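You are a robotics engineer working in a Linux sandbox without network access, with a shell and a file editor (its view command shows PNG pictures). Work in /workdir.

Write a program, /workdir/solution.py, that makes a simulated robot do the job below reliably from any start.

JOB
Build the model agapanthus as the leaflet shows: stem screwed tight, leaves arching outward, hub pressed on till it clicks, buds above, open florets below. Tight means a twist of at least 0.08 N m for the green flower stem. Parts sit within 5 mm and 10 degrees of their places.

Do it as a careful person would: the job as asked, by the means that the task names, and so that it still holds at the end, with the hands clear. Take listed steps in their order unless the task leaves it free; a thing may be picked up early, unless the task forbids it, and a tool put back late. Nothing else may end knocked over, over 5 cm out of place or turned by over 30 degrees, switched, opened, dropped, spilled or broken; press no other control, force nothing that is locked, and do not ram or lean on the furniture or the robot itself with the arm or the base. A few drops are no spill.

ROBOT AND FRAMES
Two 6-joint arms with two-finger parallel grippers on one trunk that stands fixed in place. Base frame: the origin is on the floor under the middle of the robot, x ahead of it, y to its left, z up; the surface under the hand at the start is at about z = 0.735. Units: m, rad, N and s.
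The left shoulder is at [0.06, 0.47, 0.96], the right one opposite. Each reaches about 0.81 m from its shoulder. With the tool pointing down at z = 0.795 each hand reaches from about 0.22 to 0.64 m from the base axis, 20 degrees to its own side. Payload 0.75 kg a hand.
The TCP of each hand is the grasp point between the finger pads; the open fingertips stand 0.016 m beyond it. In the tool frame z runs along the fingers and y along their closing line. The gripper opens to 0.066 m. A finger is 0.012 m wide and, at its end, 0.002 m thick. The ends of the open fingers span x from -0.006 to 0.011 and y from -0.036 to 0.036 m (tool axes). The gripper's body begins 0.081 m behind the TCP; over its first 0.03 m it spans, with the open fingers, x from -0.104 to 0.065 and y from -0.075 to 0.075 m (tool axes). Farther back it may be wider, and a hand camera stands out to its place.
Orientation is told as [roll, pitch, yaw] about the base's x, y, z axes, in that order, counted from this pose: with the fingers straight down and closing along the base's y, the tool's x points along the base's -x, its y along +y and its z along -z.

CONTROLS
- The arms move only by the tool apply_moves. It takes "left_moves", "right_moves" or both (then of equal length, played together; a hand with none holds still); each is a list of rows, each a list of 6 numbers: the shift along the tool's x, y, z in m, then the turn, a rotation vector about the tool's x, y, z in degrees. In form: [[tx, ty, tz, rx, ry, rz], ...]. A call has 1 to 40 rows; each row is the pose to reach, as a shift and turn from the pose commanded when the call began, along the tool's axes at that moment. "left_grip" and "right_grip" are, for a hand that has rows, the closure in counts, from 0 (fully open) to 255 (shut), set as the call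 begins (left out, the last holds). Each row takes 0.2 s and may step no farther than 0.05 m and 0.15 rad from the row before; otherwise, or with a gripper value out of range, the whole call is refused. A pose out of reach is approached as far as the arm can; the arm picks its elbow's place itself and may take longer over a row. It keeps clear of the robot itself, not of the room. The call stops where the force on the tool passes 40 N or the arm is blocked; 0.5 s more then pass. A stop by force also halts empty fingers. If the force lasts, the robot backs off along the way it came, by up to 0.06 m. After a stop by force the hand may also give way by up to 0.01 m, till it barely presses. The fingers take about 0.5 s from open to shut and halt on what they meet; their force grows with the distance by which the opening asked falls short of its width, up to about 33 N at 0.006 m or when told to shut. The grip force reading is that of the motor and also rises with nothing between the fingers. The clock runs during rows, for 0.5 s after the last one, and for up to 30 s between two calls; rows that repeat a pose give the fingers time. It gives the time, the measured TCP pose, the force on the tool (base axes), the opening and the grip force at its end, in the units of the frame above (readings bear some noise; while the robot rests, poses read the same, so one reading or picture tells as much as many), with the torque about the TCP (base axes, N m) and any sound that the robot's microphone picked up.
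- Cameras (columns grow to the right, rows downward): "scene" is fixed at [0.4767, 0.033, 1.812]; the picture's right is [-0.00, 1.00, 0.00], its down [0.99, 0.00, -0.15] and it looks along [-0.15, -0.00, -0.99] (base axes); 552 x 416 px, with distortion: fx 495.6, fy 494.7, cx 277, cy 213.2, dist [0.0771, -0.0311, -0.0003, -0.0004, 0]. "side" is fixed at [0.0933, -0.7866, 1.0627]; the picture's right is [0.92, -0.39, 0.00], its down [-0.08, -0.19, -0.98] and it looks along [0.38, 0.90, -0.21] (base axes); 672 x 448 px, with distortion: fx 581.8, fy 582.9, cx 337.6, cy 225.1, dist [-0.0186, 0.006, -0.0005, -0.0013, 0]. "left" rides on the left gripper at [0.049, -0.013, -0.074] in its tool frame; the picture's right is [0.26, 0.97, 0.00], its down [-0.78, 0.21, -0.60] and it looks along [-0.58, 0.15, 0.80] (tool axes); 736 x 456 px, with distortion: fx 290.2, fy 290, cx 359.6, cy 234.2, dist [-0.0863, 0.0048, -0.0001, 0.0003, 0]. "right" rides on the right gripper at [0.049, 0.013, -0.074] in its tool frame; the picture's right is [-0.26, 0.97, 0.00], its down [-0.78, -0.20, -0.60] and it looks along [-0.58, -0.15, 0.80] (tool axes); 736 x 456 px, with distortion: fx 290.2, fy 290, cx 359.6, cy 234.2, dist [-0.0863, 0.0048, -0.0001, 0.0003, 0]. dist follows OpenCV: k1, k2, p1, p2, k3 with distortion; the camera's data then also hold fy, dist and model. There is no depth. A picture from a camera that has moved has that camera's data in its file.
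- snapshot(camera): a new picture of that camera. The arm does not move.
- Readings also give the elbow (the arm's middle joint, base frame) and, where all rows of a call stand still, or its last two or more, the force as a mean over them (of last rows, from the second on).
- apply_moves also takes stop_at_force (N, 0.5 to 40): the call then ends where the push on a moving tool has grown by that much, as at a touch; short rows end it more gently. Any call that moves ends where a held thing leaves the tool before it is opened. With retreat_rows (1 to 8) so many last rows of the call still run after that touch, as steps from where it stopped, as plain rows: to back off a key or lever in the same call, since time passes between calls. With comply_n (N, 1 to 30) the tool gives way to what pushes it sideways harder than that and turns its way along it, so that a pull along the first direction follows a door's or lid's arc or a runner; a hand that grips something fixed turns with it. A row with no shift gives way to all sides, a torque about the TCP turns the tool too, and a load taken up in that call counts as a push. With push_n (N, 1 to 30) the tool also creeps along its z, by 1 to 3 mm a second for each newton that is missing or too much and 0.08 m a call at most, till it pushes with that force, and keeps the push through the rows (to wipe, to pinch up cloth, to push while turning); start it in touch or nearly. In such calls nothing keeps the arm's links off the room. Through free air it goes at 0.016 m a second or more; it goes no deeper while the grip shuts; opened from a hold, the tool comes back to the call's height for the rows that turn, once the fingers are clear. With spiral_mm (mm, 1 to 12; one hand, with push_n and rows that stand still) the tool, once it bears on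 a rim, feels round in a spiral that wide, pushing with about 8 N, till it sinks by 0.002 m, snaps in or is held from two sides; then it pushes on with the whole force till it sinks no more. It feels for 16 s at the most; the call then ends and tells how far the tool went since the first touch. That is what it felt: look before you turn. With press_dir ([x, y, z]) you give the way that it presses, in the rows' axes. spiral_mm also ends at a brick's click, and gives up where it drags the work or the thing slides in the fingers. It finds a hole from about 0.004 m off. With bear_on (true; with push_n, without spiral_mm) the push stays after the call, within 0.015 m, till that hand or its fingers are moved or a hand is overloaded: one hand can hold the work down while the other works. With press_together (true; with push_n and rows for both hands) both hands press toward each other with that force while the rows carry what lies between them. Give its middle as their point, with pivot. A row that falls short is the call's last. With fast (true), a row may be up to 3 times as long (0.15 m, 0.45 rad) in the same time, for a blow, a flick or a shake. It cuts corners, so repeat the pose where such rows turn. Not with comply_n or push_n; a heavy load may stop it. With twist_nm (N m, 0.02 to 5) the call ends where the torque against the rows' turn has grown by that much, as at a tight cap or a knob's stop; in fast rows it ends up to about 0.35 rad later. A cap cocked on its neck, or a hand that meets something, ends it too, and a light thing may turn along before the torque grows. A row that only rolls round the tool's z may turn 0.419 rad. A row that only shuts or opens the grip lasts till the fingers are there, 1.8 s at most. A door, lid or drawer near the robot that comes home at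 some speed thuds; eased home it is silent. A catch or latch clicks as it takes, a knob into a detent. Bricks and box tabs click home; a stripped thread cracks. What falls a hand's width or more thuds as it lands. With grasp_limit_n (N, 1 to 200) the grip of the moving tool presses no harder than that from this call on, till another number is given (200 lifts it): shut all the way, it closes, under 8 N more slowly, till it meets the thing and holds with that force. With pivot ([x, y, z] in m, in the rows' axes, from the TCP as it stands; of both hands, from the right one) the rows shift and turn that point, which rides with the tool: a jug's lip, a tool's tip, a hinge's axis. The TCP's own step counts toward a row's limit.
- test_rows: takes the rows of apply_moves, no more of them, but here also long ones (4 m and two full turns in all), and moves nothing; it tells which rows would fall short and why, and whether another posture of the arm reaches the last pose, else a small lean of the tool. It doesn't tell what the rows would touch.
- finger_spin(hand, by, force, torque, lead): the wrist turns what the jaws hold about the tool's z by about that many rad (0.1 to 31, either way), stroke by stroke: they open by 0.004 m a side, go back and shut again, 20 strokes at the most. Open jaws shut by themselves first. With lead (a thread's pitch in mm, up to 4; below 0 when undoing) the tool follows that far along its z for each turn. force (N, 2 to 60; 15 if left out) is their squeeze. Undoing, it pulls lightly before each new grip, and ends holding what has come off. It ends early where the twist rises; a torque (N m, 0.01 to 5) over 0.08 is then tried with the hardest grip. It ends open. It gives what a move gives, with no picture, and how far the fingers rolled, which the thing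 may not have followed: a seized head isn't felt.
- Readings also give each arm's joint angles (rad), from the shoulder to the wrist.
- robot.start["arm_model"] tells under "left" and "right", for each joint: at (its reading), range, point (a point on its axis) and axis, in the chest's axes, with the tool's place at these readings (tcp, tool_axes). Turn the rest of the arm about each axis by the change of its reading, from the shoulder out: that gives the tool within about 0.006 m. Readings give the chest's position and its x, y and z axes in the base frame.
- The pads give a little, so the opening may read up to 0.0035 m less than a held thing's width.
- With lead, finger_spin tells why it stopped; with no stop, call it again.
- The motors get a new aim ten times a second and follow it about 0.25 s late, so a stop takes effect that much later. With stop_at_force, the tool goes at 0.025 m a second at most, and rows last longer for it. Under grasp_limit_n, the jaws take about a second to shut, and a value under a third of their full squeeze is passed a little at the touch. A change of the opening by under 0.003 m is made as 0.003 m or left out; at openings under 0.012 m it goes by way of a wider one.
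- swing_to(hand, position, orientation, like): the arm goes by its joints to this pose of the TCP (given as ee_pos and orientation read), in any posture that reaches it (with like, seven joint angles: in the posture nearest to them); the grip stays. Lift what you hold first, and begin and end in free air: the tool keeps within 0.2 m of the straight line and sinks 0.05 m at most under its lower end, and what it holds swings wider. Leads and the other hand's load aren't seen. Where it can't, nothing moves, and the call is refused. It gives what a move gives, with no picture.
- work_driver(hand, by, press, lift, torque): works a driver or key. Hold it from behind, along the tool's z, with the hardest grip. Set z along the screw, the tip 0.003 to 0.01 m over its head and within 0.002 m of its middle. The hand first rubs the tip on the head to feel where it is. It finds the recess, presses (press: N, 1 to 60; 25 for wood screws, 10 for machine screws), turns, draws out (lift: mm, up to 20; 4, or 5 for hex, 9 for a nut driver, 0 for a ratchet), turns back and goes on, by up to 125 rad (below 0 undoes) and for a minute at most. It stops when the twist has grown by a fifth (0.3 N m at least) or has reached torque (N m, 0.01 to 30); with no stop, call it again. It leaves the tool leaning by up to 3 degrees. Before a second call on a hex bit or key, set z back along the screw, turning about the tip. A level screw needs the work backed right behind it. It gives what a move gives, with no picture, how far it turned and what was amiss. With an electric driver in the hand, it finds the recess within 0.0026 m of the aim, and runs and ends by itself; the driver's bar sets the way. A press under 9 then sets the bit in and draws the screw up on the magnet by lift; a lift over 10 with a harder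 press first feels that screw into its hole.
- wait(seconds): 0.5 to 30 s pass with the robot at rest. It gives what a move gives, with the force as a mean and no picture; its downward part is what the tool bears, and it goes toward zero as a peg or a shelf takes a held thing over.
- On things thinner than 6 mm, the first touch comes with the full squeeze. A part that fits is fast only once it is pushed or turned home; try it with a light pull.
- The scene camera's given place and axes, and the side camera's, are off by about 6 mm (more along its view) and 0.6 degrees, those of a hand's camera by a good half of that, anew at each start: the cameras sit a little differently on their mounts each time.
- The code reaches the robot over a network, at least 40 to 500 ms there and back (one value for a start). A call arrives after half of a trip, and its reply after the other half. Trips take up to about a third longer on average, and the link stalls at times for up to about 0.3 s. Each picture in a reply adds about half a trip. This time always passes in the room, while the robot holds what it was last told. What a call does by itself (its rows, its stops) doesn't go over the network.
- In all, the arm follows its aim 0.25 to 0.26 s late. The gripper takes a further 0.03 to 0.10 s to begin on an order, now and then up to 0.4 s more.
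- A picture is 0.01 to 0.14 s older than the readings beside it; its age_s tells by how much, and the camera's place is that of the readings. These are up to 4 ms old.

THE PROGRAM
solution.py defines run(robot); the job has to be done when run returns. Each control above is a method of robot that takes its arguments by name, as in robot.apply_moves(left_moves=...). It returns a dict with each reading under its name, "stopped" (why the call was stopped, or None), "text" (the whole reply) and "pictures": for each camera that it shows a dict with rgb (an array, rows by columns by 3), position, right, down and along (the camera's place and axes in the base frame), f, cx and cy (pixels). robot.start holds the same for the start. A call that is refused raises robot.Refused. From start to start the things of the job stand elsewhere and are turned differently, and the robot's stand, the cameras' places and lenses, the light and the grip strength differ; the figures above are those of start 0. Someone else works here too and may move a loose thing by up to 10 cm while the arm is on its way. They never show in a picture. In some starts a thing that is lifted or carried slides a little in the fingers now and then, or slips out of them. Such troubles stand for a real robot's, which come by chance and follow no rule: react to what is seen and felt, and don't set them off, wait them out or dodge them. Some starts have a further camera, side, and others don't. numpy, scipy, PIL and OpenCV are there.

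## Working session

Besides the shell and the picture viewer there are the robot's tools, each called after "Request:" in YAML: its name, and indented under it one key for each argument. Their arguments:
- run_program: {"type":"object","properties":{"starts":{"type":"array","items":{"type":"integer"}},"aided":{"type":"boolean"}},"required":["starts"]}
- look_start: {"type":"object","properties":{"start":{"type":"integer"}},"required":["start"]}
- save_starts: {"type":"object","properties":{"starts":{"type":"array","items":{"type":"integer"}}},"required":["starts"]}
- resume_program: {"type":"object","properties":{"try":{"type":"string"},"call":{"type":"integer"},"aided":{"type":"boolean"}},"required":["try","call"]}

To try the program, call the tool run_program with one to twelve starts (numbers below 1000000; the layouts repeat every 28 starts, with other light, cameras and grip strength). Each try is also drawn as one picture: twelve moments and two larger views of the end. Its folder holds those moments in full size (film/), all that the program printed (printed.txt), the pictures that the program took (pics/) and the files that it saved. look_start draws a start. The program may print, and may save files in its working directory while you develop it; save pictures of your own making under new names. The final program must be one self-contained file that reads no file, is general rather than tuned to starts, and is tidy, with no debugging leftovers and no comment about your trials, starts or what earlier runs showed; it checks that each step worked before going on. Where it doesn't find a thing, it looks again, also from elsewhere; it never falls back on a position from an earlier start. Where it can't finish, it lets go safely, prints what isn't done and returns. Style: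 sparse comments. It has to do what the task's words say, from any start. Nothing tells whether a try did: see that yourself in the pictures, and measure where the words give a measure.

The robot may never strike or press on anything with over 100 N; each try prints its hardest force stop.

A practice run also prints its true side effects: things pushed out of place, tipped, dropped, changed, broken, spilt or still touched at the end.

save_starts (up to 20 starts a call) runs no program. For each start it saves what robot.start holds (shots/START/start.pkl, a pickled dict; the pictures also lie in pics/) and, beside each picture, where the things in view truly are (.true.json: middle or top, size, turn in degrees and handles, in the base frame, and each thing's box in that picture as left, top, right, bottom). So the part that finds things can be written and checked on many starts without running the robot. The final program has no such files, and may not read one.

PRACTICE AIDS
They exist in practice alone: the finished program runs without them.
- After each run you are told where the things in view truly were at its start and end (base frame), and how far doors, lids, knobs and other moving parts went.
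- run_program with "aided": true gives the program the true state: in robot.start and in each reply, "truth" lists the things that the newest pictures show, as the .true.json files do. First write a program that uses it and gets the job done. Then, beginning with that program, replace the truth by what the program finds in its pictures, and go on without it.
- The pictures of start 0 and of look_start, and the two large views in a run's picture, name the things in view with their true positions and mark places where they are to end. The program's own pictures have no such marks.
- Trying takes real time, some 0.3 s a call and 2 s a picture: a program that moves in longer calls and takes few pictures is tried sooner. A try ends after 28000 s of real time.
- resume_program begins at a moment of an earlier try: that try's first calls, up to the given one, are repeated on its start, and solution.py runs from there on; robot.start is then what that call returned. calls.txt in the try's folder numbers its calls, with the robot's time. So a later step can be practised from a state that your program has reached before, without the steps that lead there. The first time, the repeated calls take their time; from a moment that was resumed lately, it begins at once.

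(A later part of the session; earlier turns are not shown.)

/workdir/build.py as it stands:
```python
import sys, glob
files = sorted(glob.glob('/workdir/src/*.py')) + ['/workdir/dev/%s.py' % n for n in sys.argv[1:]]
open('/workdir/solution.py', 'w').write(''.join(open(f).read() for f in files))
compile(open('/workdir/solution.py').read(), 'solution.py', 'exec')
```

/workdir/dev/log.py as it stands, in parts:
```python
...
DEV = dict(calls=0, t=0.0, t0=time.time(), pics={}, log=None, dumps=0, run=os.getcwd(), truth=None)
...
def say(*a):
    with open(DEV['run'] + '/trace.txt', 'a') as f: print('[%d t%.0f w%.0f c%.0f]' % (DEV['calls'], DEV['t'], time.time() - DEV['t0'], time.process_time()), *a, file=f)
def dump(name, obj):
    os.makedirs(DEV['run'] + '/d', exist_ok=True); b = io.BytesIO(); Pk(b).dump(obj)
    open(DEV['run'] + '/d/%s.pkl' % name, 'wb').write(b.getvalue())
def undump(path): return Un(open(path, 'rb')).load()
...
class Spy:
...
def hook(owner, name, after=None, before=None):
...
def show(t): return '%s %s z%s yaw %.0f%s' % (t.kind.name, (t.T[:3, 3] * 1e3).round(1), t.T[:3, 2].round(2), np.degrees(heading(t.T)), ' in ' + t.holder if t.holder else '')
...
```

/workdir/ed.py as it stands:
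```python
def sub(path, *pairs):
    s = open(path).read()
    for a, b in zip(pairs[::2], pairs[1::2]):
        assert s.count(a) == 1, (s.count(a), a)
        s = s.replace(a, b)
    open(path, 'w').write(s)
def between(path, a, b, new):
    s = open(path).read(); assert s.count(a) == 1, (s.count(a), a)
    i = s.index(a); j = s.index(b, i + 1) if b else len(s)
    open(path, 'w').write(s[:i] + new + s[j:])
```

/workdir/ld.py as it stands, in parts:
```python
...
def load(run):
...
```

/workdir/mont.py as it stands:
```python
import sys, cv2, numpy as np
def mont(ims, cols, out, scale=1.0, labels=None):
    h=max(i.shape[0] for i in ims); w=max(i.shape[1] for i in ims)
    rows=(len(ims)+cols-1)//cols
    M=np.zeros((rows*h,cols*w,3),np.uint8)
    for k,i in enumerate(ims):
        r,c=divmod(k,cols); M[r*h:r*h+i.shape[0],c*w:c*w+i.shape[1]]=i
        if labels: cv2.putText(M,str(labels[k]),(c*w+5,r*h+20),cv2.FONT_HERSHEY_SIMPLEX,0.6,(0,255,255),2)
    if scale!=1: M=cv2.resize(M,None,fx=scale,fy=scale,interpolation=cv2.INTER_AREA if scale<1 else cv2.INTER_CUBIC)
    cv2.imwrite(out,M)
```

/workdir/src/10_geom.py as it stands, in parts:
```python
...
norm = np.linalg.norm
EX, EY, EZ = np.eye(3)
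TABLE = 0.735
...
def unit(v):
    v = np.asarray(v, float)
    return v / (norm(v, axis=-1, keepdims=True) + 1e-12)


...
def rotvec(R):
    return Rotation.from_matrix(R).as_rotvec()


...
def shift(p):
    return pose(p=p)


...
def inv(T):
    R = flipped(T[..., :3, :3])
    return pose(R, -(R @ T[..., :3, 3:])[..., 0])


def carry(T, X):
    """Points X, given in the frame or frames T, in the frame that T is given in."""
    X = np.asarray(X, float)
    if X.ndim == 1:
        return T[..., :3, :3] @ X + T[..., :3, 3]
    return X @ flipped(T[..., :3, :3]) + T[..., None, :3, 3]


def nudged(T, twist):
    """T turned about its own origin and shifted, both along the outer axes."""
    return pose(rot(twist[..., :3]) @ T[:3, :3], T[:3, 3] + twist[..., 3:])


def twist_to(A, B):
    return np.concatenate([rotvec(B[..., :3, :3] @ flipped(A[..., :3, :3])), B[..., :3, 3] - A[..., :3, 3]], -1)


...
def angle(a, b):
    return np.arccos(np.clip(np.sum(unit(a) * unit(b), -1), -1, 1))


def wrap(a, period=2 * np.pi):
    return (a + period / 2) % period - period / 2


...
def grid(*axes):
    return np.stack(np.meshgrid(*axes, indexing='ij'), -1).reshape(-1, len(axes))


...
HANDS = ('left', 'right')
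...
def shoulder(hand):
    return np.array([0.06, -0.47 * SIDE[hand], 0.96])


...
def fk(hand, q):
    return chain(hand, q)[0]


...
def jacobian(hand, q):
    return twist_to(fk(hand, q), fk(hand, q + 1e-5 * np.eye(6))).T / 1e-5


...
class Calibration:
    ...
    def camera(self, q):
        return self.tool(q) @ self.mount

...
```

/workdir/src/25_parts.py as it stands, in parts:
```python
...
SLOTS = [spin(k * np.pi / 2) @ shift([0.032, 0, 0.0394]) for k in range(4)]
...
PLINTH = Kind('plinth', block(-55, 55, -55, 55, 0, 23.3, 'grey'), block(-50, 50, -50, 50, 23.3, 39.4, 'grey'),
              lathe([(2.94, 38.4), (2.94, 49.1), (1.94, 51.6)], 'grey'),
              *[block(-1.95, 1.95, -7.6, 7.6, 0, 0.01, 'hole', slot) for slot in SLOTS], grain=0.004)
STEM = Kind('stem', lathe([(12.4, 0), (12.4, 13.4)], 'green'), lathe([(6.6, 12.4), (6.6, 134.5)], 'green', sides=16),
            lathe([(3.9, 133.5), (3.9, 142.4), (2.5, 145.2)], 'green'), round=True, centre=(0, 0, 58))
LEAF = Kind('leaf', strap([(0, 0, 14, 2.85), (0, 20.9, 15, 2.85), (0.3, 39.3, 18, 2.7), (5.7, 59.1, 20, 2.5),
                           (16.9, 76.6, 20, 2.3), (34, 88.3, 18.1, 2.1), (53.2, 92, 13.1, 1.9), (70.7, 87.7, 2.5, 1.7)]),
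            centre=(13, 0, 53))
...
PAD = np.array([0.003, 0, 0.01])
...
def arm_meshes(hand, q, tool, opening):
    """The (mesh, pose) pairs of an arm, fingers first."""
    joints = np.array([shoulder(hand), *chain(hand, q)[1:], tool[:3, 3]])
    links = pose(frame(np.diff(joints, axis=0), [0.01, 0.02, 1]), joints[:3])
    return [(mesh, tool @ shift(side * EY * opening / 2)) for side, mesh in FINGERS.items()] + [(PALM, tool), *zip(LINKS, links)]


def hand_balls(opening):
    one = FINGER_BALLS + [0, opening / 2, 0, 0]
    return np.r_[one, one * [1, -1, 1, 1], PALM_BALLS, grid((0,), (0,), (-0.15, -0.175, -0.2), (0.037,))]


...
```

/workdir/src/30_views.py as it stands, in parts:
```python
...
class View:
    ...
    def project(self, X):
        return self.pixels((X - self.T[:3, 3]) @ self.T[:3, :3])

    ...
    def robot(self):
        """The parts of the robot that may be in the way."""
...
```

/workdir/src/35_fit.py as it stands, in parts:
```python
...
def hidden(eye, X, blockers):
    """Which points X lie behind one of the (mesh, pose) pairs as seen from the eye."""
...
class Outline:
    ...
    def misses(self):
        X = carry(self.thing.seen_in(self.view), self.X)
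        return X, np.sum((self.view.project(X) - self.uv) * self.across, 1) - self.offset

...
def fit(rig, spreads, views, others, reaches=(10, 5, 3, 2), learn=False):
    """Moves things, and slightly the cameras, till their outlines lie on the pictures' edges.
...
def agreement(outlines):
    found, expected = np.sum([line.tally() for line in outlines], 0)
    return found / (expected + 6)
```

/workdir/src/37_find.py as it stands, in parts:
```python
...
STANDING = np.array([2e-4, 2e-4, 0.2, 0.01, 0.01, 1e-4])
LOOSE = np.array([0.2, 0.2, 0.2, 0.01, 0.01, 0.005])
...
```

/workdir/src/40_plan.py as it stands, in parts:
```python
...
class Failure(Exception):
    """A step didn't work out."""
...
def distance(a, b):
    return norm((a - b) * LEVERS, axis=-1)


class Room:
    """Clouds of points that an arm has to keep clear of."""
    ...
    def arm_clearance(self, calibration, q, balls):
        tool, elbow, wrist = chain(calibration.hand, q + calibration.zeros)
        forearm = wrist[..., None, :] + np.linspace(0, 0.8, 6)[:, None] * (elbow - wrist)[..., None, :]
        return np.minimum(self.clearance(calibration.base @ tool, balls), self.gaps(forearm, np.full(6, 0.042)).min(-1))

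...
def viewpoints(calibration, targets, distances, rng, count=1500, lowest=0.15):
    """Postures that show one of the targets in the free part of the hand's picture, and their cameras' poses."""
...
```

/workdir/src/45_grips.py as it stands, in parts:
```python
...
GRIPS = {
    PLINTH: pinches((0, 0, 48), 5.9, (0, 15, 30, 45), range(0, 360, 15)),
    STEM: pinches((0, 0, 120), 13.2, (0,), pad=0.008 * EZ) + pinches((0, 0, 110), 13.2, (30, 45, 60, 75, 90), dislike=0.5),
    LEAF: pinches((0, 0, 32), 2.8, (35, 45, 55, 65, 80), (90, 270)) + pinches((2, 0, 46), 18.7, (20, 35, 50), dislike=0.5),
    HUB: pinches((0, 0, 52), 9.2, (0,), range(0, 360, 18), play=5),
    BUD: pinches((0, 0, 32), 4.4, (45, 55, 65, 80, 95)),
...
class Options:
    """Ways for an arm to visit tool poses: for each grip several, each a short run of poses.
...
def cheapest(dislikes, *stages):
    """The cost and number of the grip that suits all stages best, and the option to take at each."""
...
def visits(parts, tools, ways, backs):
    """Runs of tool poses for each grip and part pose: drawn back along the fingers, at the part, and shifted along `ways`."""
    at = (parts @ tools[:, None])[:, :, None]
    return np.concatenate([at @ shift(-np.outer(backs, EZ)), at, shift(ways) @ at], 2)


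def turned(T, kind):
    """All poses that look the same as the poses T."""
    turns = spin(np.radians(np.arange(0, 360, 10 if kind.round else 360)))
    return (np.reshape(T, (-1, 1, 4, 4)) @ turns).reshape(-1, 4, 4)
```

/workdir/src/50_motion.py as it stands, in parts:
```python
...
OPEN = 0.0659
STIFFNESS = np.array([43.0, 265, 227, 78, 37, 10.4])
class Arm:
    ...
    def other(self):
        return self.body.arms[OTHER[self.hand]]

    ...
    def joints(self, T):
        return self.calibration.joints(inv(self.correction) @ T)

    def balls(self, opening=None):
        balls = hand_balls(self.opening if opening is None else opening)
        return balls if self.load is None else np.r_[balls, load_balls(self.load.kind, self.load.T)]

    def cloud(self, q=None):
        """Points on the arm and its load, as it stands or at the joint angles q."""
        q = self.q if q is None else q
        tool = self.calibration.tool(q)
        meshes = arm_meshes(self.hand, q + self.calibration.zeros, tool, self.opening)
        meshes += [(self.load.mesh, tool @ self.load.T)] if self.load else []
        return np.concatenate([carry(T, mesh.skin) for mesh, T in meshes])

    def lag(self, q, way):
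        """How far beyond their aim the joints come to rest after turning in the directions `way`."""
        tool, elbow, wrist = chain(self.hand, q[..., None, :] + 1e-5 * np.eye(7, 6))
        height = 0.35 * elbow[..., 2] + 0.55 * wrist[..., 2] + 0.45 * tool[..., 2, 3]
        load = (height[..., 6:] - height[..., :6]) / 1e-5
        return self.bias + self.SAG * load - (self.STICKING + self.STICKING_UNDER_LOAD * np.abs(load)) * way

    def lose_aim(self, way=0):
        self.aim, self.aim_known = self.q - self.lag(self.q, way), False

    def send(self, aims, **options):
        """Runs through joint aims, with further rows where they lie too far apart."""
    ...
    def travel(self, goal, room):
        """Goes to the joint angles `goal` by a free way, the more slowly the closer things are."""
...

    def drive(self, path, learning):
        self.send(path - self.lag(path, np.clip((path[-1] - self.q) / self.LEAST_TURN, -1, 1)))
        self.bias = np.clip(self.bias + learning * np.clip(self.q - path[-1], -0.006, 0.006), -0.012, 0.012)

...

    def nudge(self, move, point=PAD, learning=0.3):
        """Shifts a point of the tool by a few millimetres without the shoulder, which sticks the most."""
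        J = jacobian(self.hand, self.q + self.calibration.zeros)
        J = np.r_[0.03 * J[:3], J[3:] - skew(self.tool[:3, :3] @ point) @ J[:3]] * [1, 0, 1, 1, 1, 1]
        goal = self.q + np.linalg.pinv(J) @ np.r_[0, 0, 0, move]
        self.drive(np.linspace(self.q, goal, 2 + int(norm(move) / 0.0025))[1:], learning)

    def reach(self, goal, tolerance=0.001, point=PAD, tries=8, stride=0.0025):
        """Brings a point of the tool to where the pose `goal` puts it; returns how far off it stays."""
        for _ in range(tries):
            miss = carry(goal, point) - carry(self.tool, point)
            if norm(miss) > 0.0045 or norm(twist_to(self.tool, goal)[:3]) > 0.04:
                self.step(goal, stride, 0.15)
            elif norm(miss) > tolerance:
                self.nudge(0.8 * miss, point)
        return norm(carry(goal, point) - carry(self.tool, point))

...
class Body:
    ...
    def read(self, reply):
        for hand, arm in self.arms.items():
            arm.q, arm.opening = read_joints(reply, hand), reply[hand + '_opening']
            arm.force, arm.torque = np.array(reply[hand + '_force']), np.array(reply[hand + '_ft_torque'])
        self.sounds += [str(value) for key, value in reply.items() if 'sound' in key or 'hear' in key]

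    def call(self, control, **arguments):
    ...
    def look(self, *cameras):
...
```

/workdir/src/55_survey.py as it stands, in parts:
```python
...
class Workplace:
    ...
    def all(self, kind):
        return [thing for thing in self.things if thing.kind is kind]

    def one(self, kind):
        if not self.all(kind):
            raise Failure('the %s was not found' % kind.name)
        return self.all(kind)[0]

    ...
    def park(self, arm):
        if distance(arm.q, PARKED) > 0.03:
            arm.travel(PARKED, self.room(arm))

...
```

```bash
cd /workdir && python - <<'E'
from ed import *
between('src/50_motion.py', '    def drive(self', '    def nudge(self', '''    def drive(self, path, learning=0.0, force=(0, 0, 0), point=PAD):
        """Follows a short joint path, while a point of the tool pushes with a force."""
        torques = jacobian(self.hand, self.q + self.calibration.zeros).T @ np.r_[np.cross(self.tool[:3, :3] @ point, force), force]
        self.send(path - self.lag(path, np.clip((path[-1] - self.q) / self.LEAST_TURN, -1, 1)) + torques / STIFFNESS)
        self.bias = np.clip(self.bias + learning * np.clip(self.q - path[-1], -0.006, 0.006), -0.012, 0.012)

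    def step(self, goal, stride=0.0025, **manner):
        """Moves the tool straight to a pose nearby."""
        twist = twist_to(self.tool, goal)
        count = 1 + int(max(norm(twist[3:]), 0.08 * norm(twist[:3])) / stride)
        path = self.joints(nudged(self.tool, np.linspace(0, 1, count + 1)[1:, None] * twist))[0]
        self.drive(self.q + wrap(path - self.q), **manner)

''')
sub('src/50_motion.py', 'self.step(goal, stride, 0.15)', 'self.step(goal, stride, learning=0.15)')
E
cat > src/60_handle.py <<'E'


# ---------------------------------------------------------------- handling

AT_REST = np.array([0.03, 0.03, 0.03, 0.002, 0.002, 0.0005])
UPRIGHT = np.array([0.002, 0.002, 0.03, 0.002, 0.002, 0.0005])
IN_HAND = np.array([0.03, 0.15, 0.03, 0.005, 0.001, 0.005])
BACKS = (0.036, 0.016)
HOVER = 0.016


class Seat:
    """Where a part belongs: its equally good poses on the thing that takes it, and how deep it goes in."""

    def __init__(self, name, kind, base, poses, depth):
        self.name, self.kind, self.base, self.depth = name, kind, base, depth
        self.local = turned(poses, kind)
        self.part = None

    @property
    def poses(self):
        return self.base.T @ self.local

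    @property
    def T(self):
        return self.base.T @ self.local[0]

    def offset(self, T):
        """How far a part at the pose T is from home: aside, along the axis, and turned."""
        local = inv(self.poses) @ T
        turn = angle(local[0, :3, 2], EZ) if self.kind.round else norm(rotvec(local[:, :3, :3]), axis=1).min()
        return norm(local[0, :2, 3]), local[0, 2, 3], turn


class Handler:
    """Takes parts up and brings them to their seats, under the eyes of both hands."""

    def __init__(self, place):
        self.place, self.body, self.rig, self.arms, self.rng = place, place.body, place.rig, place.arms, place.rng

    def takings(self, arm, thing, grips):
        poses = visits(turned(thing.T, thing.kind), np.array([grip.tool for grip in grips]), np.outer((0.02, 0.04), EZ), BACKS)
        return Options(arm, self.place.room(without=[thing]), poses, lambda k: hand_balls(grips[k].opening))

    def placings(self, arm, seat, thing, grips):
        ways = np.outer((seat.depth / 2, seat.depth + HOVER), seat.T[:3, 2])
        poses = visits(seat.poses, np.array([grip.tool for grip in grips]), ways, BACKS)
        return Options(arm, self.place.room(without=[thing]), poses, lambda k: hand_balls(grips[k].opening))

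    def make_way(self, arm, postures):
        if Room([arm.other.cloud()], 0).arm_clearance(arm.calibration, postures, arm.balls()).min() < 0.02:
            self.place.park(arm.other)

    def go(self, arm, q):
        try:
            arm.travel(q, self.place.room(arm))
        except Failure:
            self.place.park(arm.other)
            arm.travel(q, self.place.room(arm))

    def measure(self, arm, spreads, views, reaches=(10, 5, 3, 2)):
        """Fits things to views, the last of which shows the arm as it stands; returns how well each agrees."""
        outlines = fit(self.rig, spreads, views, self.place.things, reaches)
        arm.correction = views[-1].stations[arm.hand].tool @ inv(arm.calibration.tool(arm.q))
        return [agreement(outlines[thing]) for thing in spreads]

    def watch(self, arm, mouth, postures, thing):
        """Brings the other hand's camera to where it sees a mouth and what enters it, across the arm's own line of sight."""
        watcher, axis = arm.other, mouth[:3, 2]
        watcher.grip(OPEN)
        room = self.place.room(more=[arm.cloud(q) for q in postures])
        points = carry(mouth, np.r_[grid((-0.007, 0.007), (-0.007, 0.007), (0.001,)), np.outer(np.arange(0.002, 0.04, 0.007), EZ)])
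        blockers = [(t.mesh, t.T) for t in self.place.things if t is not thing and not t.holder]
        blockers += arm_meshes(arm.hand, postures[-1] + arm.calibration.zeros, arm.calibration.tool(postures[-1]), arm.opening)
        across = unit(np.cross(axis, arm.calibration.camera(postures[-1])[:3, 3] - mouth[:3, 3]))
        lowest = 0.35 if mouth[2, 3] < TABLE + 0.1 else 0.0
        q, cameras = viewpoints(watcher.calibration, points.mean(0), (0.13, 0.26), self.rng, 3000, lowest)
        sight = carry(inv(watcher.calibration.camera(watcher.q)), points.mean(0))
        if abs(sight[0]) < 0.4 * sight[2] and abs(sight[1] / sight[2] + 0.3) < 0.2:
            q, cameras = np.r_[q, [watcher.q]], np.r_[cameras, [watcher.calibration.camera(watcher.q)]]
        rays, way = cameras[:, :3, 3] - mouth[:3, 3], distance(q, watcher.q)
        costs = 6 * norm(rays, axis=1) + 0.8 / (0.25 + np.abs(unit(rays) @ across)) + 0.5 * way + 0.2 * (way > 0)
        some = np.argsort(costs)[:250]
        some = some[room.arm_clearance(watcher.calibration, q[some], watcher.balls()) > 0.022][:60]
        if not len(some):
            raise Failure('the %s hand finds no place to watch from' % watcher.hand)
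        unseen = np.array([hidden(cameras[k, :3, 3], points, blockers).mean() for k in some])
        goal = q[some[np.argmin(costs[some] + 4 * unseen)]]
        if distance(goal, watcher.q) > 0:
            self.make_way(watcher, goal)
            self.go(watcher, goal)

    def grasp(self, arm, thing, grip, postures):
        """Closes the hand on a thing, by the run of postures of one of its takings."""
        tool = inv(thing.T) @ arm.calibration.tool(postures[len(BACKS)])
        self.make_way(arm, postures)
        arm.grip(grip.opening)
        self.go(arm, postures[0])
        views = []
        for back, stride in ((0.014, 0.005), (0, 0.002)):
            views += self.body.look(arm.hand)
            if self.measure(arm, {thing: UPRIGHT if thing.kind is PLINTH else AT_REST}, views)[0] < 0.45:
                raise Failure('the %s is not where it was' % thing.kind.name)
            arm.reach(thing.T @ tool @ shift(-back * EZ), 0.0012, tries=4, stride=stride)
        arm.grip(0)
        if not max(grip.width - 0.004, 0.0005) < arm.opening < grip.width + 0.003:
            raise Failure('the fingers missed the %s' % thing.kind.name)

    def lift(self, arm, thing):
        thing.T, thing.holder, arm.load = inv(arm.tool) @ thing.T, arm.hand, thing
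        arm.step(shift(0.04 * EZ) @ arm.tool, 0.004)
        if self.measure(arm, {thing: IN_HAND}, self.body.look(arm.hand))[0] < 0.45:
            raise Failure('the %s is not in the hand as expected' % thing.kind.name)

    def release(self, arm, opening):
        thing, arm.load = arm.load, None
        if thing:
            thing.T, thing.holder = arm.tool @ thing.T, None
        arm.grip(opening)
        arm.step(arm.tool @ shift(-BACKS[0] * EZ), 0.004)

    def offer(self, arm, seat, grip):
        """Carries the load to just above its seat; returns which of the seat's poses it is to take."""
        thing = arm.load
        options = self.placings(arm, seat, thing, [grip._replace(tool=inv(thing.T))])
        cost, _, n = cheapest(np.zeros(1), options)
        if np.isinf(cost):
            raise Failure('the %s cannot be brought to its seat as it is held' % thing.kind.name)
        self.watch(arm, seat.T @ shift(seat.depth * EZ), options.q[0, n, ::2], thing)
        self.go(arm, options.q[0, n, -1])
        return n

    def sight(self, arm, seat):
        """Measures the load and its seat in both hands' pictures."""
        scores = self.measure(arm, {arm.load: IN_HAND, seat.base: UPRIGHT}, self.body.look(*HANDS))
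        if min(scores) < 0.4:
            raise Failure('the %s or its seat is not where it should be' % arm.load.kind.name)
        return seat.offset(arm.tool @ arm.load.T)

    def above(self, arm, seat, n, height):
        """The tool pose that holds the load at a height over its home."""
        return seat.poses[n] @ shift(height * EZ) @ inv(arm.load.T)

    def align(self, arm, seat, n, tolerance):
        self.sight(arm, seat)
        arm.reach(self.above(arm, seat, n, seat.depth + 0.007), 0.001, arm.load.T[:3, 3], 4)
        self.sight(arm, seat)
        arm.reach(self.above(arm, seat, n, seat.depth + 0.0018), tolerance, arm.load.T[:3, 3])

    def slide(self, arm, thing, spot):
        """Drags a heavy thing that the hand has gripped over the table, taking up a part of its weight."""
        start, pull = arm.tool, 1.0
        move = np.r_[spot - thing.T[:2, 3], 0]
        for _ in range(60):
            done = (arm.tool[:3, 3] - start[:3, 3]) @ unit(move)
            if done > norm(move) - 0.004:
                break
            ahead = min(0.012, norm(move) - done)
            arm.step(shift((done + ahead) * unit(move)) @ start, 0.004, force=pull * unit(move) + 5 * EZ)
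            made = (arm.tool[:3, 3] - start[:3, 3]) @ unit(move) - done
            pull = np.clip(pull + 0.7 * np.clip(1 - made / ahead, -1, 1), 0, 10)
        thing.T = shift((arm.tool[:3, 3] - start[:3, 3]) * [1, 1, 0]) @ thing.T
        arm.step(arm.tool)
E
python - <<'E'
from ed import *
between('/workdir/src/50_motion.py', '    def grip(self', '\n\nclass Body', '''    def grip(self, opening, **options):
        counts = int(np.clip(round(255 * (1 - opening / OPEN)), 0, 255))
        if abs(opening - self.opening) > 0.001 or not opening:
            self.send([self.aim], **{self.hand + '_grip': counts}, **options)
''')
E
cat >> dev/log.py <<'E'
def point(name, obj):
    DEV['dumps'] += 1; n = DEV['calls'] + DEV.get('base', 0); obj.call_number = n; dump('%s_%d' % (name, n), obj); say('POINT %s_%d' % (name, n))
def resume(robot, path):
    Spy(robot); h = undump('/workdir/runs/' + path + '.pkl'); h.body.read(robot.start); DEV['base'] = getattr(h, 'call_number', 57); return h
def overlay(view, lines, scale=2, pad=40):
    uv = np.concatenate([l.uv for l in lines if l.thing.kind is not PLINTH or len(lines) == 1] + [np.zeros((0, 2))])
    if not len(uv): uv = np.array([[0, 0], view.size])
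    c = (uv.min(0) + uv.max(0)) / 2; r = max(np.ptp(uv, axis=0).max() / 2 + pad, 60); scale = 240 / r
    M = np.array([[scale, 0, 240 - scale * c[0]], [0, scale, 240 - scale * c[1]]])
    im = cv2.warpAffine(view.rgb[..., ::-1], M, (480, 480), flags=cv2.INTER_CUBIC)
    for l in lines:
        X, miss = l.misses()
        for p, m, s in zip(view.project(X) * scale + M[:, 2], miss, l.strength): cv2.circle(im, tuple(np.rint(np.clip(p, -1e4, 1e4) * 8).astype(int)), 6, (0, 255, 255) if abs(m) < 1.3 and s > 0.12 else (0, 0, 255), -1, cv2.LINE_AA, 3)
    return im
def fit_shots(r, rig, spreads, views, *a, **k):
    if not DEV.get('shots'): return
    os.makedirs(DEV['run'] + '/f', exist_ok=True); n = DEV['calls'] + DEV.get('base', 0); DEV['shot'] = DEV.get('shot', 0) + 1
    cv2.imwrite(DEV['run'] + '/f/%04d_%03d.jpg' % (n, DEV['shot']), np.hstack([overlay(v, [l for t in r for l in r[t] if l.view is v]) for v in views[-2:]]))
def traced(detail=True):
    DEV['shots'] = True; hook(globals(), 'fit', after=fit_shots)
    if detail: hook(Arm, 'drive', after=lambda r, s, path, *a, **k: say('  drive', len(path), (twist_to(fk(s.hand, path[-1]), fk(s.hand, s.q))[3:] * 1e3).round(1), s.force, s.opening, np.round(k['force'], 1) if 'force' in k else ''))
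    hook(Arm, 'travel', after=lambda r, s, g, room: say('travel', s.hand, g.round(2)))
    hook(Arm, 'grip', after=lambda r, s, o, **k: o == 0 and say('grip', s.hand, s.opening))
    hook(Handler, 'measure', after=lambda r, s, arm, sp, *a, **k: say('measure', np.round(r, 2), *[show(t) for t in sp]))
    hook(Handler, 'sight', after=lambda r, s, arm, seat: say('sight aside %.1f over mouth %.1f turn %.1f' % (r[0] * 1e3, (r[1] - seat.depth) * 1e3, np.degrees(r[2]))))
E
sed -i "s/% (DEV\['calls'\], DEV\['t'\]/% (DEV['calls'] + DEV.get('base', 0), DEV['t']/" dev/log.py
cat > dev/x.py <<'E'
def fetch(h, thing, seat, grips, hands=HANDS):
    plans = []
    for hand in hands:
        arm = h.arms[hand]; o = h.takings(arm, thing, grips); st = [o] + ([h.placings(arm, seat, thing, grips)] if seat else [])
        c, k, n, *_ = cheapest(np.array([g.dislike for g in grips]), *st); plans.append((c, hand, k, o.q[k, n]))
    c, hand, k, q = min(plans, key=lambda p: p[0]); say('plan', show(thing), c, hand, k); assert np.isfinite(c)
    h.grasp(h.arms[hand], thing, grips[k], q); return h.arms[hand], grips[k]
E
cat > dev/p2.py <<'E'
def run(robot):
    w = resume(robot, '008_start0/d/survey'); body = w.body; h = Handler(w); p = w.one(PLINTH); traced()
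    arm, grip = fetch(h, p, None, GRIPS[PLINTH], ['left'])
    h.slide(arm, p, np.array([0.40, 0.03])); h.release(arm, grip.opening)
    h.measure(arm, {p: STANDING}, body.look(arm.hand), (30, 15, 8, 4, 2)); point('slid', h)
    seat = Seat('stem', STEM, p, shift(0.0394 * EZ), 0.0122); s = w.one(STEM)
    arm, grip = fetch(h, s, None, GRIPS[STEM][:1], ['right']); h.lift(arm, s); point('stem', h)
E
python build.py log x p2
```

```text
(no output)
```

Request:
resume_program:
  try: "008_start0"
  call: 57
  aided: true

```text
start 0: the program ran to its end; ended at 165 s after 31 calls; force stops 0; side effects: model stem is still touched; picture: runs/014_start0/film.png
truly, at the start (base frame, m): stone plinth middle [0.5, 0.041, 0.761], turned -113.0 degrees; strap leaf middle [0.375, -0.302, 0.786], turned -90.0 degrees; strap leaf middle [0.425, -0.302, 0.786], turned -90.0 degrees; strap leaf middle [0.475, -0.302, 0.786], turned -90.0 degrees; strap leaf middle [0.525, -0.302, 0.786], turned -90.0 degrees; purple bud middle [0.388, 0.398, 0.778], turned -88.0 degrees; purple bud middle [0.389, 0.333, 0.778], turned -88.0 degrees; purple bud middle [0.391, 0.268, 0.778], turned -88.0 degrees; purple bud middle [0.393, 0.203, 0.778], turned -88.0 degrees; purple bud middle [0.458, 0.4, 0.778], turned -88.0 degrees; purple bud middle [0.459, 0.335, 0.778], turned -88.0 degrees; open blue floret middle [0.321, 0.105, 0.745], turned 54.0 degrees; open blue floret middle [0.264, 0.162, 0.739], turned 114.0 degrees; open blue floret middle [0.414, 0.444, 0.745], turned 82.0 degrees; open blue floret middle [0.569, 0.178, 0.745], turned -66.0 degrees; open blue floret middle [0.573, 0.242, 0.745], turned 173.0 degrees
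truly, at the end (base frame, m): stone plinth middle [0.401, 0.028, 0.761], turned -111.0 degrees; strap leaf middle [0.375, -0.302, 0.786], turned -90.0 degrees; strap leaf middle [0.425, -0.302, 0.786], turned -90.0 degrees; strap leaf middle [0.475, -0.302, 0.786], turned -90.0 degrees; strap leaf middle [0.525, -0.302, 0.786], turned -90.0 degrees; purple bud middle [0.388, 0.398, 0.778], turned -88.0 degrees; purple bud middle [0.389, 0.333, 0.778], turned -88.0 degrees; purple bud middle [0.391, 0.268, 0.778], turned -88.0 degrees; purple bud middle [0.393, 0.203, 0.778], turned -88.0 degrees; purple bud middle [0.458, 0.4, 0.778], turned -88.0 degrees; purple bud middle [0.459, 0.335, 0.778], turned -88.0 degrees; open blue floret middle [0.321, 0.105, 0.745], turned 54.0 degrees; open blue floret middle [0.264, 0.162, 0.739], turned 114.0 degrees; open blue floret middle [0.414, 0.444, 0.745], turned 82.0 degrees; open blue floret middle [0.569, 0.178, 0.745], turned -66.0 degrees; open blue floret middle [0.573, 0.242, 0.745], turned 173.0 degrees
```

```bash
cd /workdir && cat runs/014_start0/trace.txt | cut -c1-170; cat > fits.py <<'E'
import sys, glob, cv2, numpy as np
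from mont import mont
fs = sorted(glob.glob('runs/%s*/f/*.jpg' % sys.argv[1]) if '_' not in sys.argv[1] else glob.glob('runs/%s/f/*.jpg' % sys.argv[1]))
fs = eval('fs[%s]' % sys.argv[2]) if ':' in sys.argv[2] else [f for f in fs if int(f.split('/')[-1][:4]) in eval('[%s]' % sys.argv[2])]
ims, labels = [], []
for f in fs:
    im = cv2.imread(f)
    for k in range(im.shape[1] // 480): ims.append(im[:, 480 * k:480 * k + 480]); labels.append(f.split('/')[-1][:4])
mont(ims, min(len(ims), 4), 'v/a.png', 1 if len(ims) < 4 else 0.75, labels)
E
python fits.py 014 -4:
```

```text
[57 t0 w1 c1] plan plinth [502.1  38.6 735.1] z[-0.  0.  1.] yaw 67 0.04605136686521025 left 53
[59 t127 w4 c1] travel left [ 0.8   0.7   1.4  -0.13  0.54  0.25]
[60 t127 w6 c1] measure [0.86] plinth [501.7  39.9 735.5] z[-0.  0.  1.] yaw 67
[61 t128 w7 c1]   drive 5 [1.  0.7 0.2] [-3.2  4.   1.6] 0.0159 
[62 t130 w7 c1]   drive 1 [-0.5  0.2 -0.2] [-0.8  1.3  0.5] 0.0159 
[63 t130 w8 c1] measure [0.89] plinth [501.6  39.8 735.7] z[-0.  0.  1.] yaw 67
[64 t132 w10 c1]   drive 7 [-0.  -1.4  0.6] [-4.   3.9  0.4] 0.0159 
[65 t132 w10 c1]   drive 1 [ 0.4 -0.2  0.3] [ 0.7 -0.3 -1.3] 0.0159 
[66 t133 w11 c1] grip left 0.0052
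[67 t135 w13 c1]   drive 3 [ 3.8  0.1 -0.2] [ 9.2 -3.7 -3.7] 0.0052 [-1.  -0.1  5. ]
[68 t136 w14 c1]   drive 4 [ 2.2 -1.3  0. ] [ 9.2 -4.  -4.2] 0.0052 [-1.2 -0.1  5. ]
[69 t137 w16 c1]   drive 4 [ 2.  -1.4  0.4] [ 8.6 -2.8 -4.5] 0.0052 [-1.3 -0.1  5. ]
[70 t139 w18 c1]   drive 4 [ 1.7 -2.1  0.3] [ 9.3 -4.  -2.7] 0.0052 [-1.4 -0.1  5. ]
[71 t140 w20 c1]   drive 4 [ 1.3 -2.7  0.5] [ 8.9 -3.  -3.2] 0.0052 [-1.5 -0.1  5. ]
[72 t142 w22 c1]   drive 4 [ 0.2 -3.5  0.7] [ 8.4 -3.6 -3.9] 0.0052 [-1.6 -0.2  5. ]
[73 t143 w23 c1]   drive 4 [-0.7 -3.3  0.9] [ 9.2 -4.1 -4.3] 0.0052 [-1.6 -0.2  5. ]
[74 t144 w26 c1]   drive 4 [-0.4 -3.4  0.9] [ 8.3 -4.8 -3.1] 0.0052 [-1.5 -0.1  5. ]
[75 t146 w27 c1]   drive 4 [-1.  -2.4  1.2] [ 7.  -2.8 -5. ] 0.0052 [-1.5 -0.1  5. ]
[76 t147 w28 c1]   drive 1 [-0.2 -0.   0.1] [ 2.2 -4.6  0. ] 0.0052 
[78 t151 w31 c1]   drive 9 [-0.7  0.3  0. ] [ 2.6 -2.9 -3.1] 0.0163 
[79 t151 w33 c1] measure [0.84] plinth [402.8  26.4 735.7] z[-0.  0.  1.] yaw 69
[79 t151 w33 c1] POINT slid_79
[79 t151 w33 c1] plan stem [ 507.2 -212.5  740.5] z[0. 0. 1.] yaw -0 0.006734890549485462 right 0
[81 t157 w36 c1] travel right [ 0.52  0.62  1.17  0.02  1.36 -0.05]
[82 t157 w37 c1] measure [0.85] stem [ 507.5 -212.1  740.5] z[0.   0.01 1.  ] yaw -0
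[83 t159 w39 c1]   drive 6 [-0.3  0.2  0.8] [0.5 0.5 2.2] 0.0233 
[84 t159 w40 c1] measure [0.89] stem [ 507.4 -212.1  740.5] z[0.   0.01 1.  ] yaw -0
[85 t161 w41 c1]   drive 8 [0.4 0.1 0.6] [0.5 0.7 0.5] 0.0233 
[86 t162 w42 c1] grip right 0.0118
[87 t165 w46 c1]   drive 11 [ 0.1 -0.2 -2.6] [-0.1  0.7 -3.2] 0.0118 
[88 t165 w47 c1] measure [0.9] stem [ -0.9   0.2 126.8] z[ 0.01 -0.   -1.  ] yaw -140 in right
[88 t165 w47 c1] POINT stem_88
```

View /workdir/v/a.png

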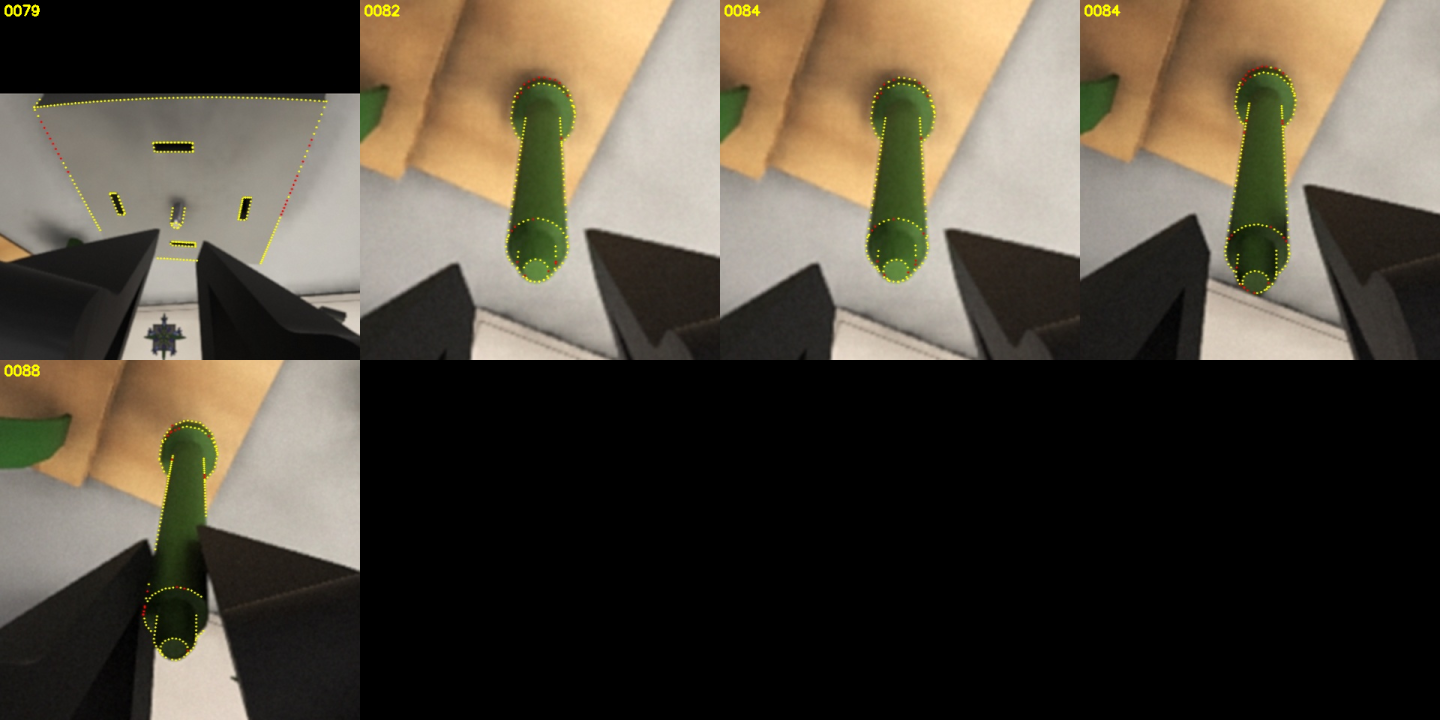

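```bash
cd /workdir
cat > dev/p2.py <<'E'
def run(robot):
    h = resume(robot, '014_start0/d/slid_79'); body = h.body; w = h.place; p = w.one(PLINTH); traced()
    seat = Seat('stem', STEM, p, shift(0.0394 * EZ), 0.0122); s = w.one(STEM)
    arm, grip = fetch(h, s, seat, GRIPS[STEM]); h.lift(arm, s)
    n = h.offer(arm, seat, grip); h.align(arm, seat, n, 0.0005); h.sight(arm, seat); h.x = seat, n, grip; point('over', h)
    for k in range(5):
        z = seat.offset(arm.tool @ arm.load.T)[1]
        arm.step(h.above(arm, seat, n, z - 0.003), 0.002); h.sight(arm, seat)
    h.release(arm, grip.opening)
    h.measure(arm, {s: LOOSE, p: UPRIGHT}, body.look(*HANDS)); say(seat.offset(s.T)); point('stood', h)
E
python build.py log x p2
```

```text
(no output)
```

Request:
resume_program:
  try: "014_start0"
  call: 79
  aided: true

```text
start 0: the program ran to its end; ended at 194 s after 47 calls; force stops 0; side effects: none; picture: runs/015_start0/film.png
truly, at the start (base frame, m): stone plinth middle [0.5, 0.041, 0.761], turned -113.0 degrees; strap leaf middle [0.375, -0.302, 0.786], turned -90.0 degrees; strap leaf middle [0.425, -0.302, 0.786], turned -90.0 degrees; strap leaf middle [0.475, -0.302, 0.786], turned -90.0 degrees; strap leaf middle [0.525, -0.302, 0.786], turned -90.0 degrees; purple bud middle [0.388, 0.398, 0.778], turned -88.0 degrees; purple bud middle [0.389, 0.333, 0.778], turned -88.0 degrees; purple bud middle [0.391, 0.268, 0.778], turned -88.0 degrees; purple bud middle [0.393, 0.203, 0.778], turned -88.0 degrees; purple bud middle [0.458, 0.4, 0.778], turned -88.0 degrees; purple bud middle [0.459, 0.335, 0.778], turned -88.0 degrees; open blue floret middle [0.321, 0.105, 0.745], turned 54.0 degrees; open blue floret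 middle [0.264, 0.162, 0.739], turned 114.0 degrees; open blue floret middle [0.414, 0.444, 0.745], turned 82.0 degrees; open blue floret middle [0.569, 0.178, 0.745], turned -66.0 degrees; open blue floret middle [0.573, 0.242, 0.745], turned 173.0 degrees
truly, at the end (base frame, m): stone plinth middle [0.401, 0.028, 0.761], turned -111.0 degrees; strap leaf middle [0.375, -0.302, 0.786], turned -90.0 degrees; strap leaf middle [0.425, -0.302, 0.786], turned -90.0 degrees; strap leaf middle [0.475, -0.302, 0.786], turned -90.0 degrees; strap leaf middle [0.525, -0.302, 0.786], turned -90.0 degrees; purple bud middle [0.388, 0.398, 0.778], turned -88.0 degrees; purple bud middle [0.389, 0.333, 0.778], turned -88.0 degrees; purple bud middle [0.391, 0.268, 0.778], turned -88.0 degrees; purple bud middle [0.393, 0.203, 0.778], turned -88.0 degrees; purple bud middle [0.458, 0.4, 0.778], turned -88.0 degrees; purple bud middle [0.459, 0.335, 0.778], turned -88.0 degrees; open blue floret middle [0.321, 0.105, 0.745], turned 54.0 degrees; open blue floret middle [0.264, 0.162, 0.739], turned 114.0 degrees; open blue floret middle [0.414, 0.444, 0.745], turned 82.0 degrees; open blue floret middle [0.569, 0.178, 0.745], turned -66.0 degrees; open blue floret middle [0.573, 0.242, 0.745], turned 173.0 degrees
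```

```bash
cd /workdir && cat runs/015_start0/trace.txt | cut -c1-170; python fits.py 015 -4:
```

```text
[79 t0 w29 c1] plan stem [ 507.2 -212.5  740.5] z[0. 0. 1.] yaw -0 0.6329104925942413 right 1
[81 t156 w33 c1] travel right [ 0.42  0.32  1.82  0.43  0.57 -0.63]
[82 t156 w34 c1] measure [0.87] stem [ 507.2 -212.2  740.6] z[0.01 0.01 1.  ] yaw -0
[83 t158 w35 c1]   drive 5 [1.2 0.8 1.1] [-3.9 -2.7  0.5] 0.0233 
[84 t159 w35 c1]   drive 1 [-0.2  0.3 -0.3] [ 1.4  0.5 -0.2] 0.0233 
[85 t159 w36 c1] measure [0.87] stem [ 507.  -212.3  740.9] z[0.   0.01 1.  ] yaw -0
[86 t161 w38 c1]   drive 7 [0.2 0.4 2.1] [-2.5 -1.6  1.5] 0.0233 
[87 t162 w39 c1]   drive 1 [ 0.1 -0.3  0.5] [2.8 1.1 0.2] 0.0233 
[88 t163 w40 c1] grip right 0.0118
[89 t166 w43 c1]   drive 11 [-0.5 -0.3 -1.7] [ 0.4  0.4 -2.6] 0.0118 
[90 t166 w44 c1] measure [0.87] stem [ 57.2   0.7 105.2] z[-0.49 -0.01 -0.87] yaw -126 in right
[92 t171 w49 c1] travel left [ 1.07  0.45  2.16 -2.44  0.63  1.92]
[93 t174 w53 c1] travel right [0.95 0.58 1.26 0.05 0.79 0.03]
[95 t174 w55 c1] measure [0.9  0.93] stem [ 57.1   0.4 105.6] z[-0.49 -0.01 -0.87] yaw -126 in right plinth [402.7  25.3 736.1] z[-0.  0.  1.] yaw 69
[95 t174 w55 c1] sight aside 0.7 over mouth 15.8 turn 0.4
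[96 t176 w57 c1]   drive 4 [0.6 0.8 3.7] [ 1.9  2.  -0.2] 0.0118 
[97 t177 w58 c1]   drive 2 [0.3 0.1 1.3] [1.9 2.1 0.9] 0.0118 
[98 t178 w59 c1]   drive 1 [-0.   0.1  0.9] [2.6 2.7 0.6] 0.0118 
[99 t179 w59 c1]   drive 1 [ 0.1 -0.4  0.3] [1.6 2.  0.1] 0.0118 
[101 t179 w62 c2] measure [0.92 0.93] stem [ 57.1   0.3 105.6] z[-0.5  -0.01 -0.87] yaw -126 in right plinth [402.8  25.1 736.2] z[-0.  0.  1.] yaw 68
[101 t179 w62 c2] sight aside 0.7 over mouth 7.2 turn 0.1
[102 t180 w63 c2]   drive 3 [-0.2 -0.6 -0.1] [0.  0.9 1.2] 0.0118 
[103 t181 w64 c2]   drive 1 [ 0.8  0.4 -0.2] [1.4 1.  0.4] 0.0118 
[104 t182 w65 c2]   drive 1 [ 0.6  0.  -0.1] [-0.1 -0.6 -0.1] 0.0118 
[105 t183 w65 c2]   drive 1 [-0.4  0.1 -0.2] [-0.9 -1.8 -0.9] 0.0118 
[107 t183 w68 c2] measure [0.91 0.93] stem [ 57.2   0.2 105.6] z[-0.5  -0.   -0.87] yaw -126 in right plinth [402.9  25.1 736.3] z[-0.  0.  1.] yaw 69
[107 t183 w68 c2] sight aside 0.5 over mouth 0.9 turn 0.1
[107 t183 w68 c2] POINT over_107
[108 t184 w69 c2]   drive 2 [-0.4  0.  -0.3] [-2.4 -2.9  0.9] 0.0118 
[110 t184 w70 c2] measure [0.9  0.93] stem [ 57.    0.1 105.7] z[-0.49 -0.   -0.87] yaw -126 in right plinth [402.9  25.1 736.4] z[-0.  0.  1.] yaw 69
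[110 t184 w70 c2] sight aside 0.7 over mouth -2.9 turn 0.1
[111 t186 w72 c2]   drive 2 [-0.1 -0.  -1.4] [0.2 2.  1.5] 0.0118 
[113 t186 w74 c2] measure [0.91 0.93] stem [ 56.9   0.2 105.7] z[-0.49 -0.   -0.87] yaw -126 in right plinth [402.7  25.  736.4] z[-0.  0.  1.] yaw 69
[113 t186 w74 c2] sight aside 0.1 over mouth -7.5 turn 0.1
[114 t187 w75 c2]   drive 2 [0.4 0.4 3.2] [-1.7 -1.7  7.5] 0.0118 
[116 t187 w77 c2] measure [0.91 0.91] stem [ 57.6   0.2 105.3] z[-0.5  -0.   -0.87] yaw -126 in right plinth [402.9  25.1 736.4] z[-0.  0.  1.] yaw 69
[116 t187 w77 c2] sight aside 0.1 over mouth -7.4 turn 0.2
[117 t188 w78 c2]   drive 2 [0.5 0.5 3.2] [-0.6 -1.9 11.7] 0.0118 
[119 t188 w80 c2] measure [0.93 0.94] stem [ 58.5  -0.1 104.8] z[-0.51 -0.   -0.86] yaw -126 in right plinth [403.   25.2 736.3] z[-0.  0.  1.] yaw 69
[119 t188 w80 c2] sight aside 0.1 over mouth -7.4 turn 0.2
[120 t190 w82 c2]   drive 2 [0.3 0.4 3.4] [-0.4 -0.5 10.9] 0.0118 
[122 t190 w83 c3] measure [0.92 0.92] stem [ 58.9  -0.3 104.6] z[-0.51  0.   -0.86] yaw -126 in right plinth [402.8  25.3 736.3] z[-0.  0.  1.] yaw 69
[122 t190 w83 c3] sight aside 0.0 over mouth -7.5 turn 0.2
[124 t193 w86 c3]   drive 9 [-0.7 -1.5 -3. ] [ 2.9  5.4 -1.6] 0.0229 
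[126 t193 w89 c3] measure [0.97 0.93] stem [402.8  25.3 780.3] z[-0.    0.01  1.  ] yaw 8 plinth [402.9  25.2 736.2] z[-0.  0.  1.] yaw 69
[126 t193 w89 c3] (np.float64(3.531820969197371e-05), np.float64(0.004673089897558547), np.float64(0.0011040295644349255))
[126 t193 w89 c3] POINT stood_126
```

View /workdir/v/a.png

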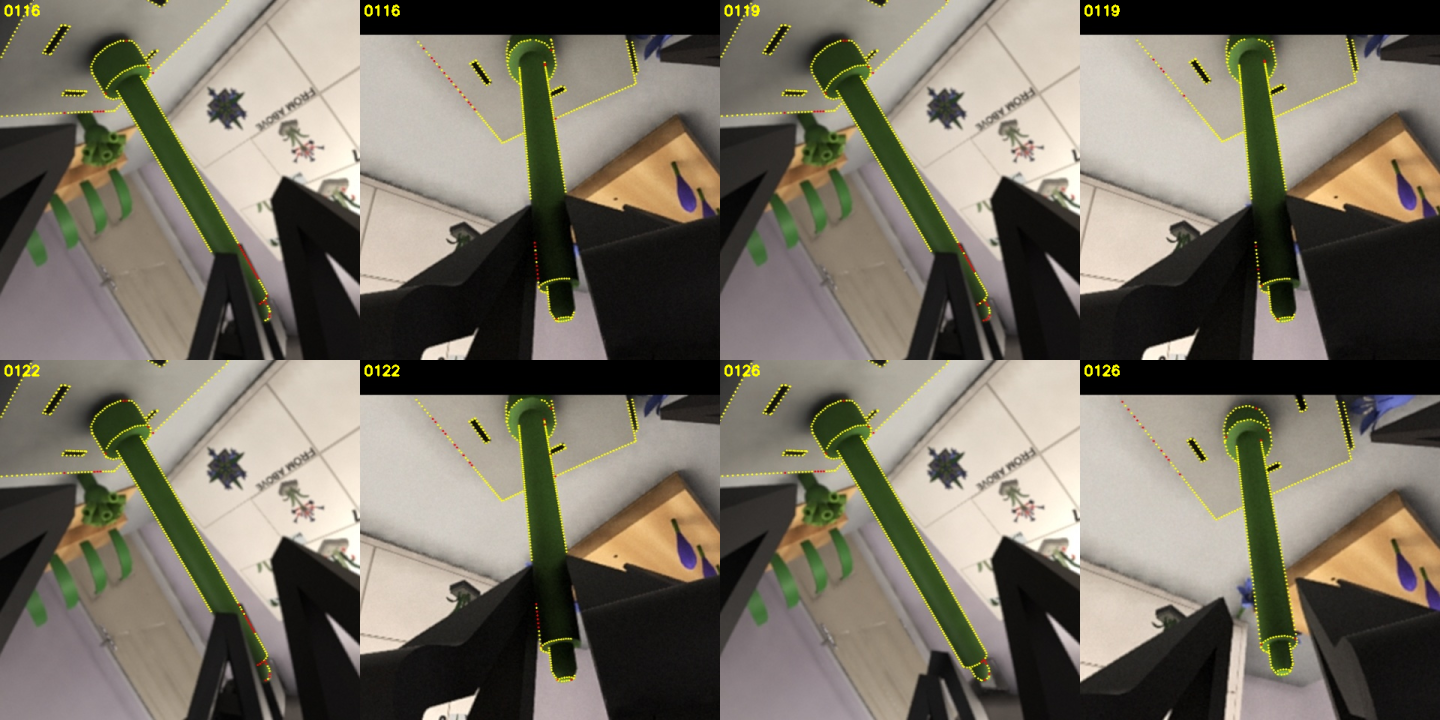

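```bash
cd /workdir && cat > dev/p2.py <<'E'
def run(robot):
    h = resume(robot, '015_start0/d/stood_126'); body = h.body; w = h.place; p = w.one(PLINTH); traced()
    seat = h.x[0]; s = w.one(STEM)
    arm, grip = fetch(h, s, None, GRIPS[STEM][:1]); point('gripped', h)
    for k in range(10):
        r = body.call('finger_spin', hand=arm.hand, by=3.0, force=20, torque=0.12, lead=2.0)
        h.measure(arm, {s: LOOSE, p: UPRIGHT}, body.look(arm.hand)); say(np.round(seat.offset(s.T), 4), arm.q.round(2), arm.opening, arm.force, arm.torque, (inv(arm.tool) @ s.T @ shift(0.12 * EZ))[:3, 3])
        if any(x in r['text'] for x in ('tight', 'rose', 'rise')): break
    print(r['text'][-600:])
    arm.lose_aim(); h.release(arm, grip.opening); point('screwed', h)
    seats = sorted([Seat('leaf', LEAF, p, T @ shift(-0.019 * EZ), 0.019) for T in SLOTS], key=lambda s: -norm(s.T[:3, 3] - shoulder('right')))
    leaf = w.all(LEAF)[0]
    arm, grip = fetch(h, leaf, seats[0], GRIPS[LEAF]); h.lift(arm, leaf)
    n = h.offer(arm, seats[0], grip); h.align(arm, seats[0], n, 0.0005); h.sight(arm, seats[0]); h.x = seats, n, grip; point('over', h)
E
python build.py log x p2
```

```text
(no output)
```

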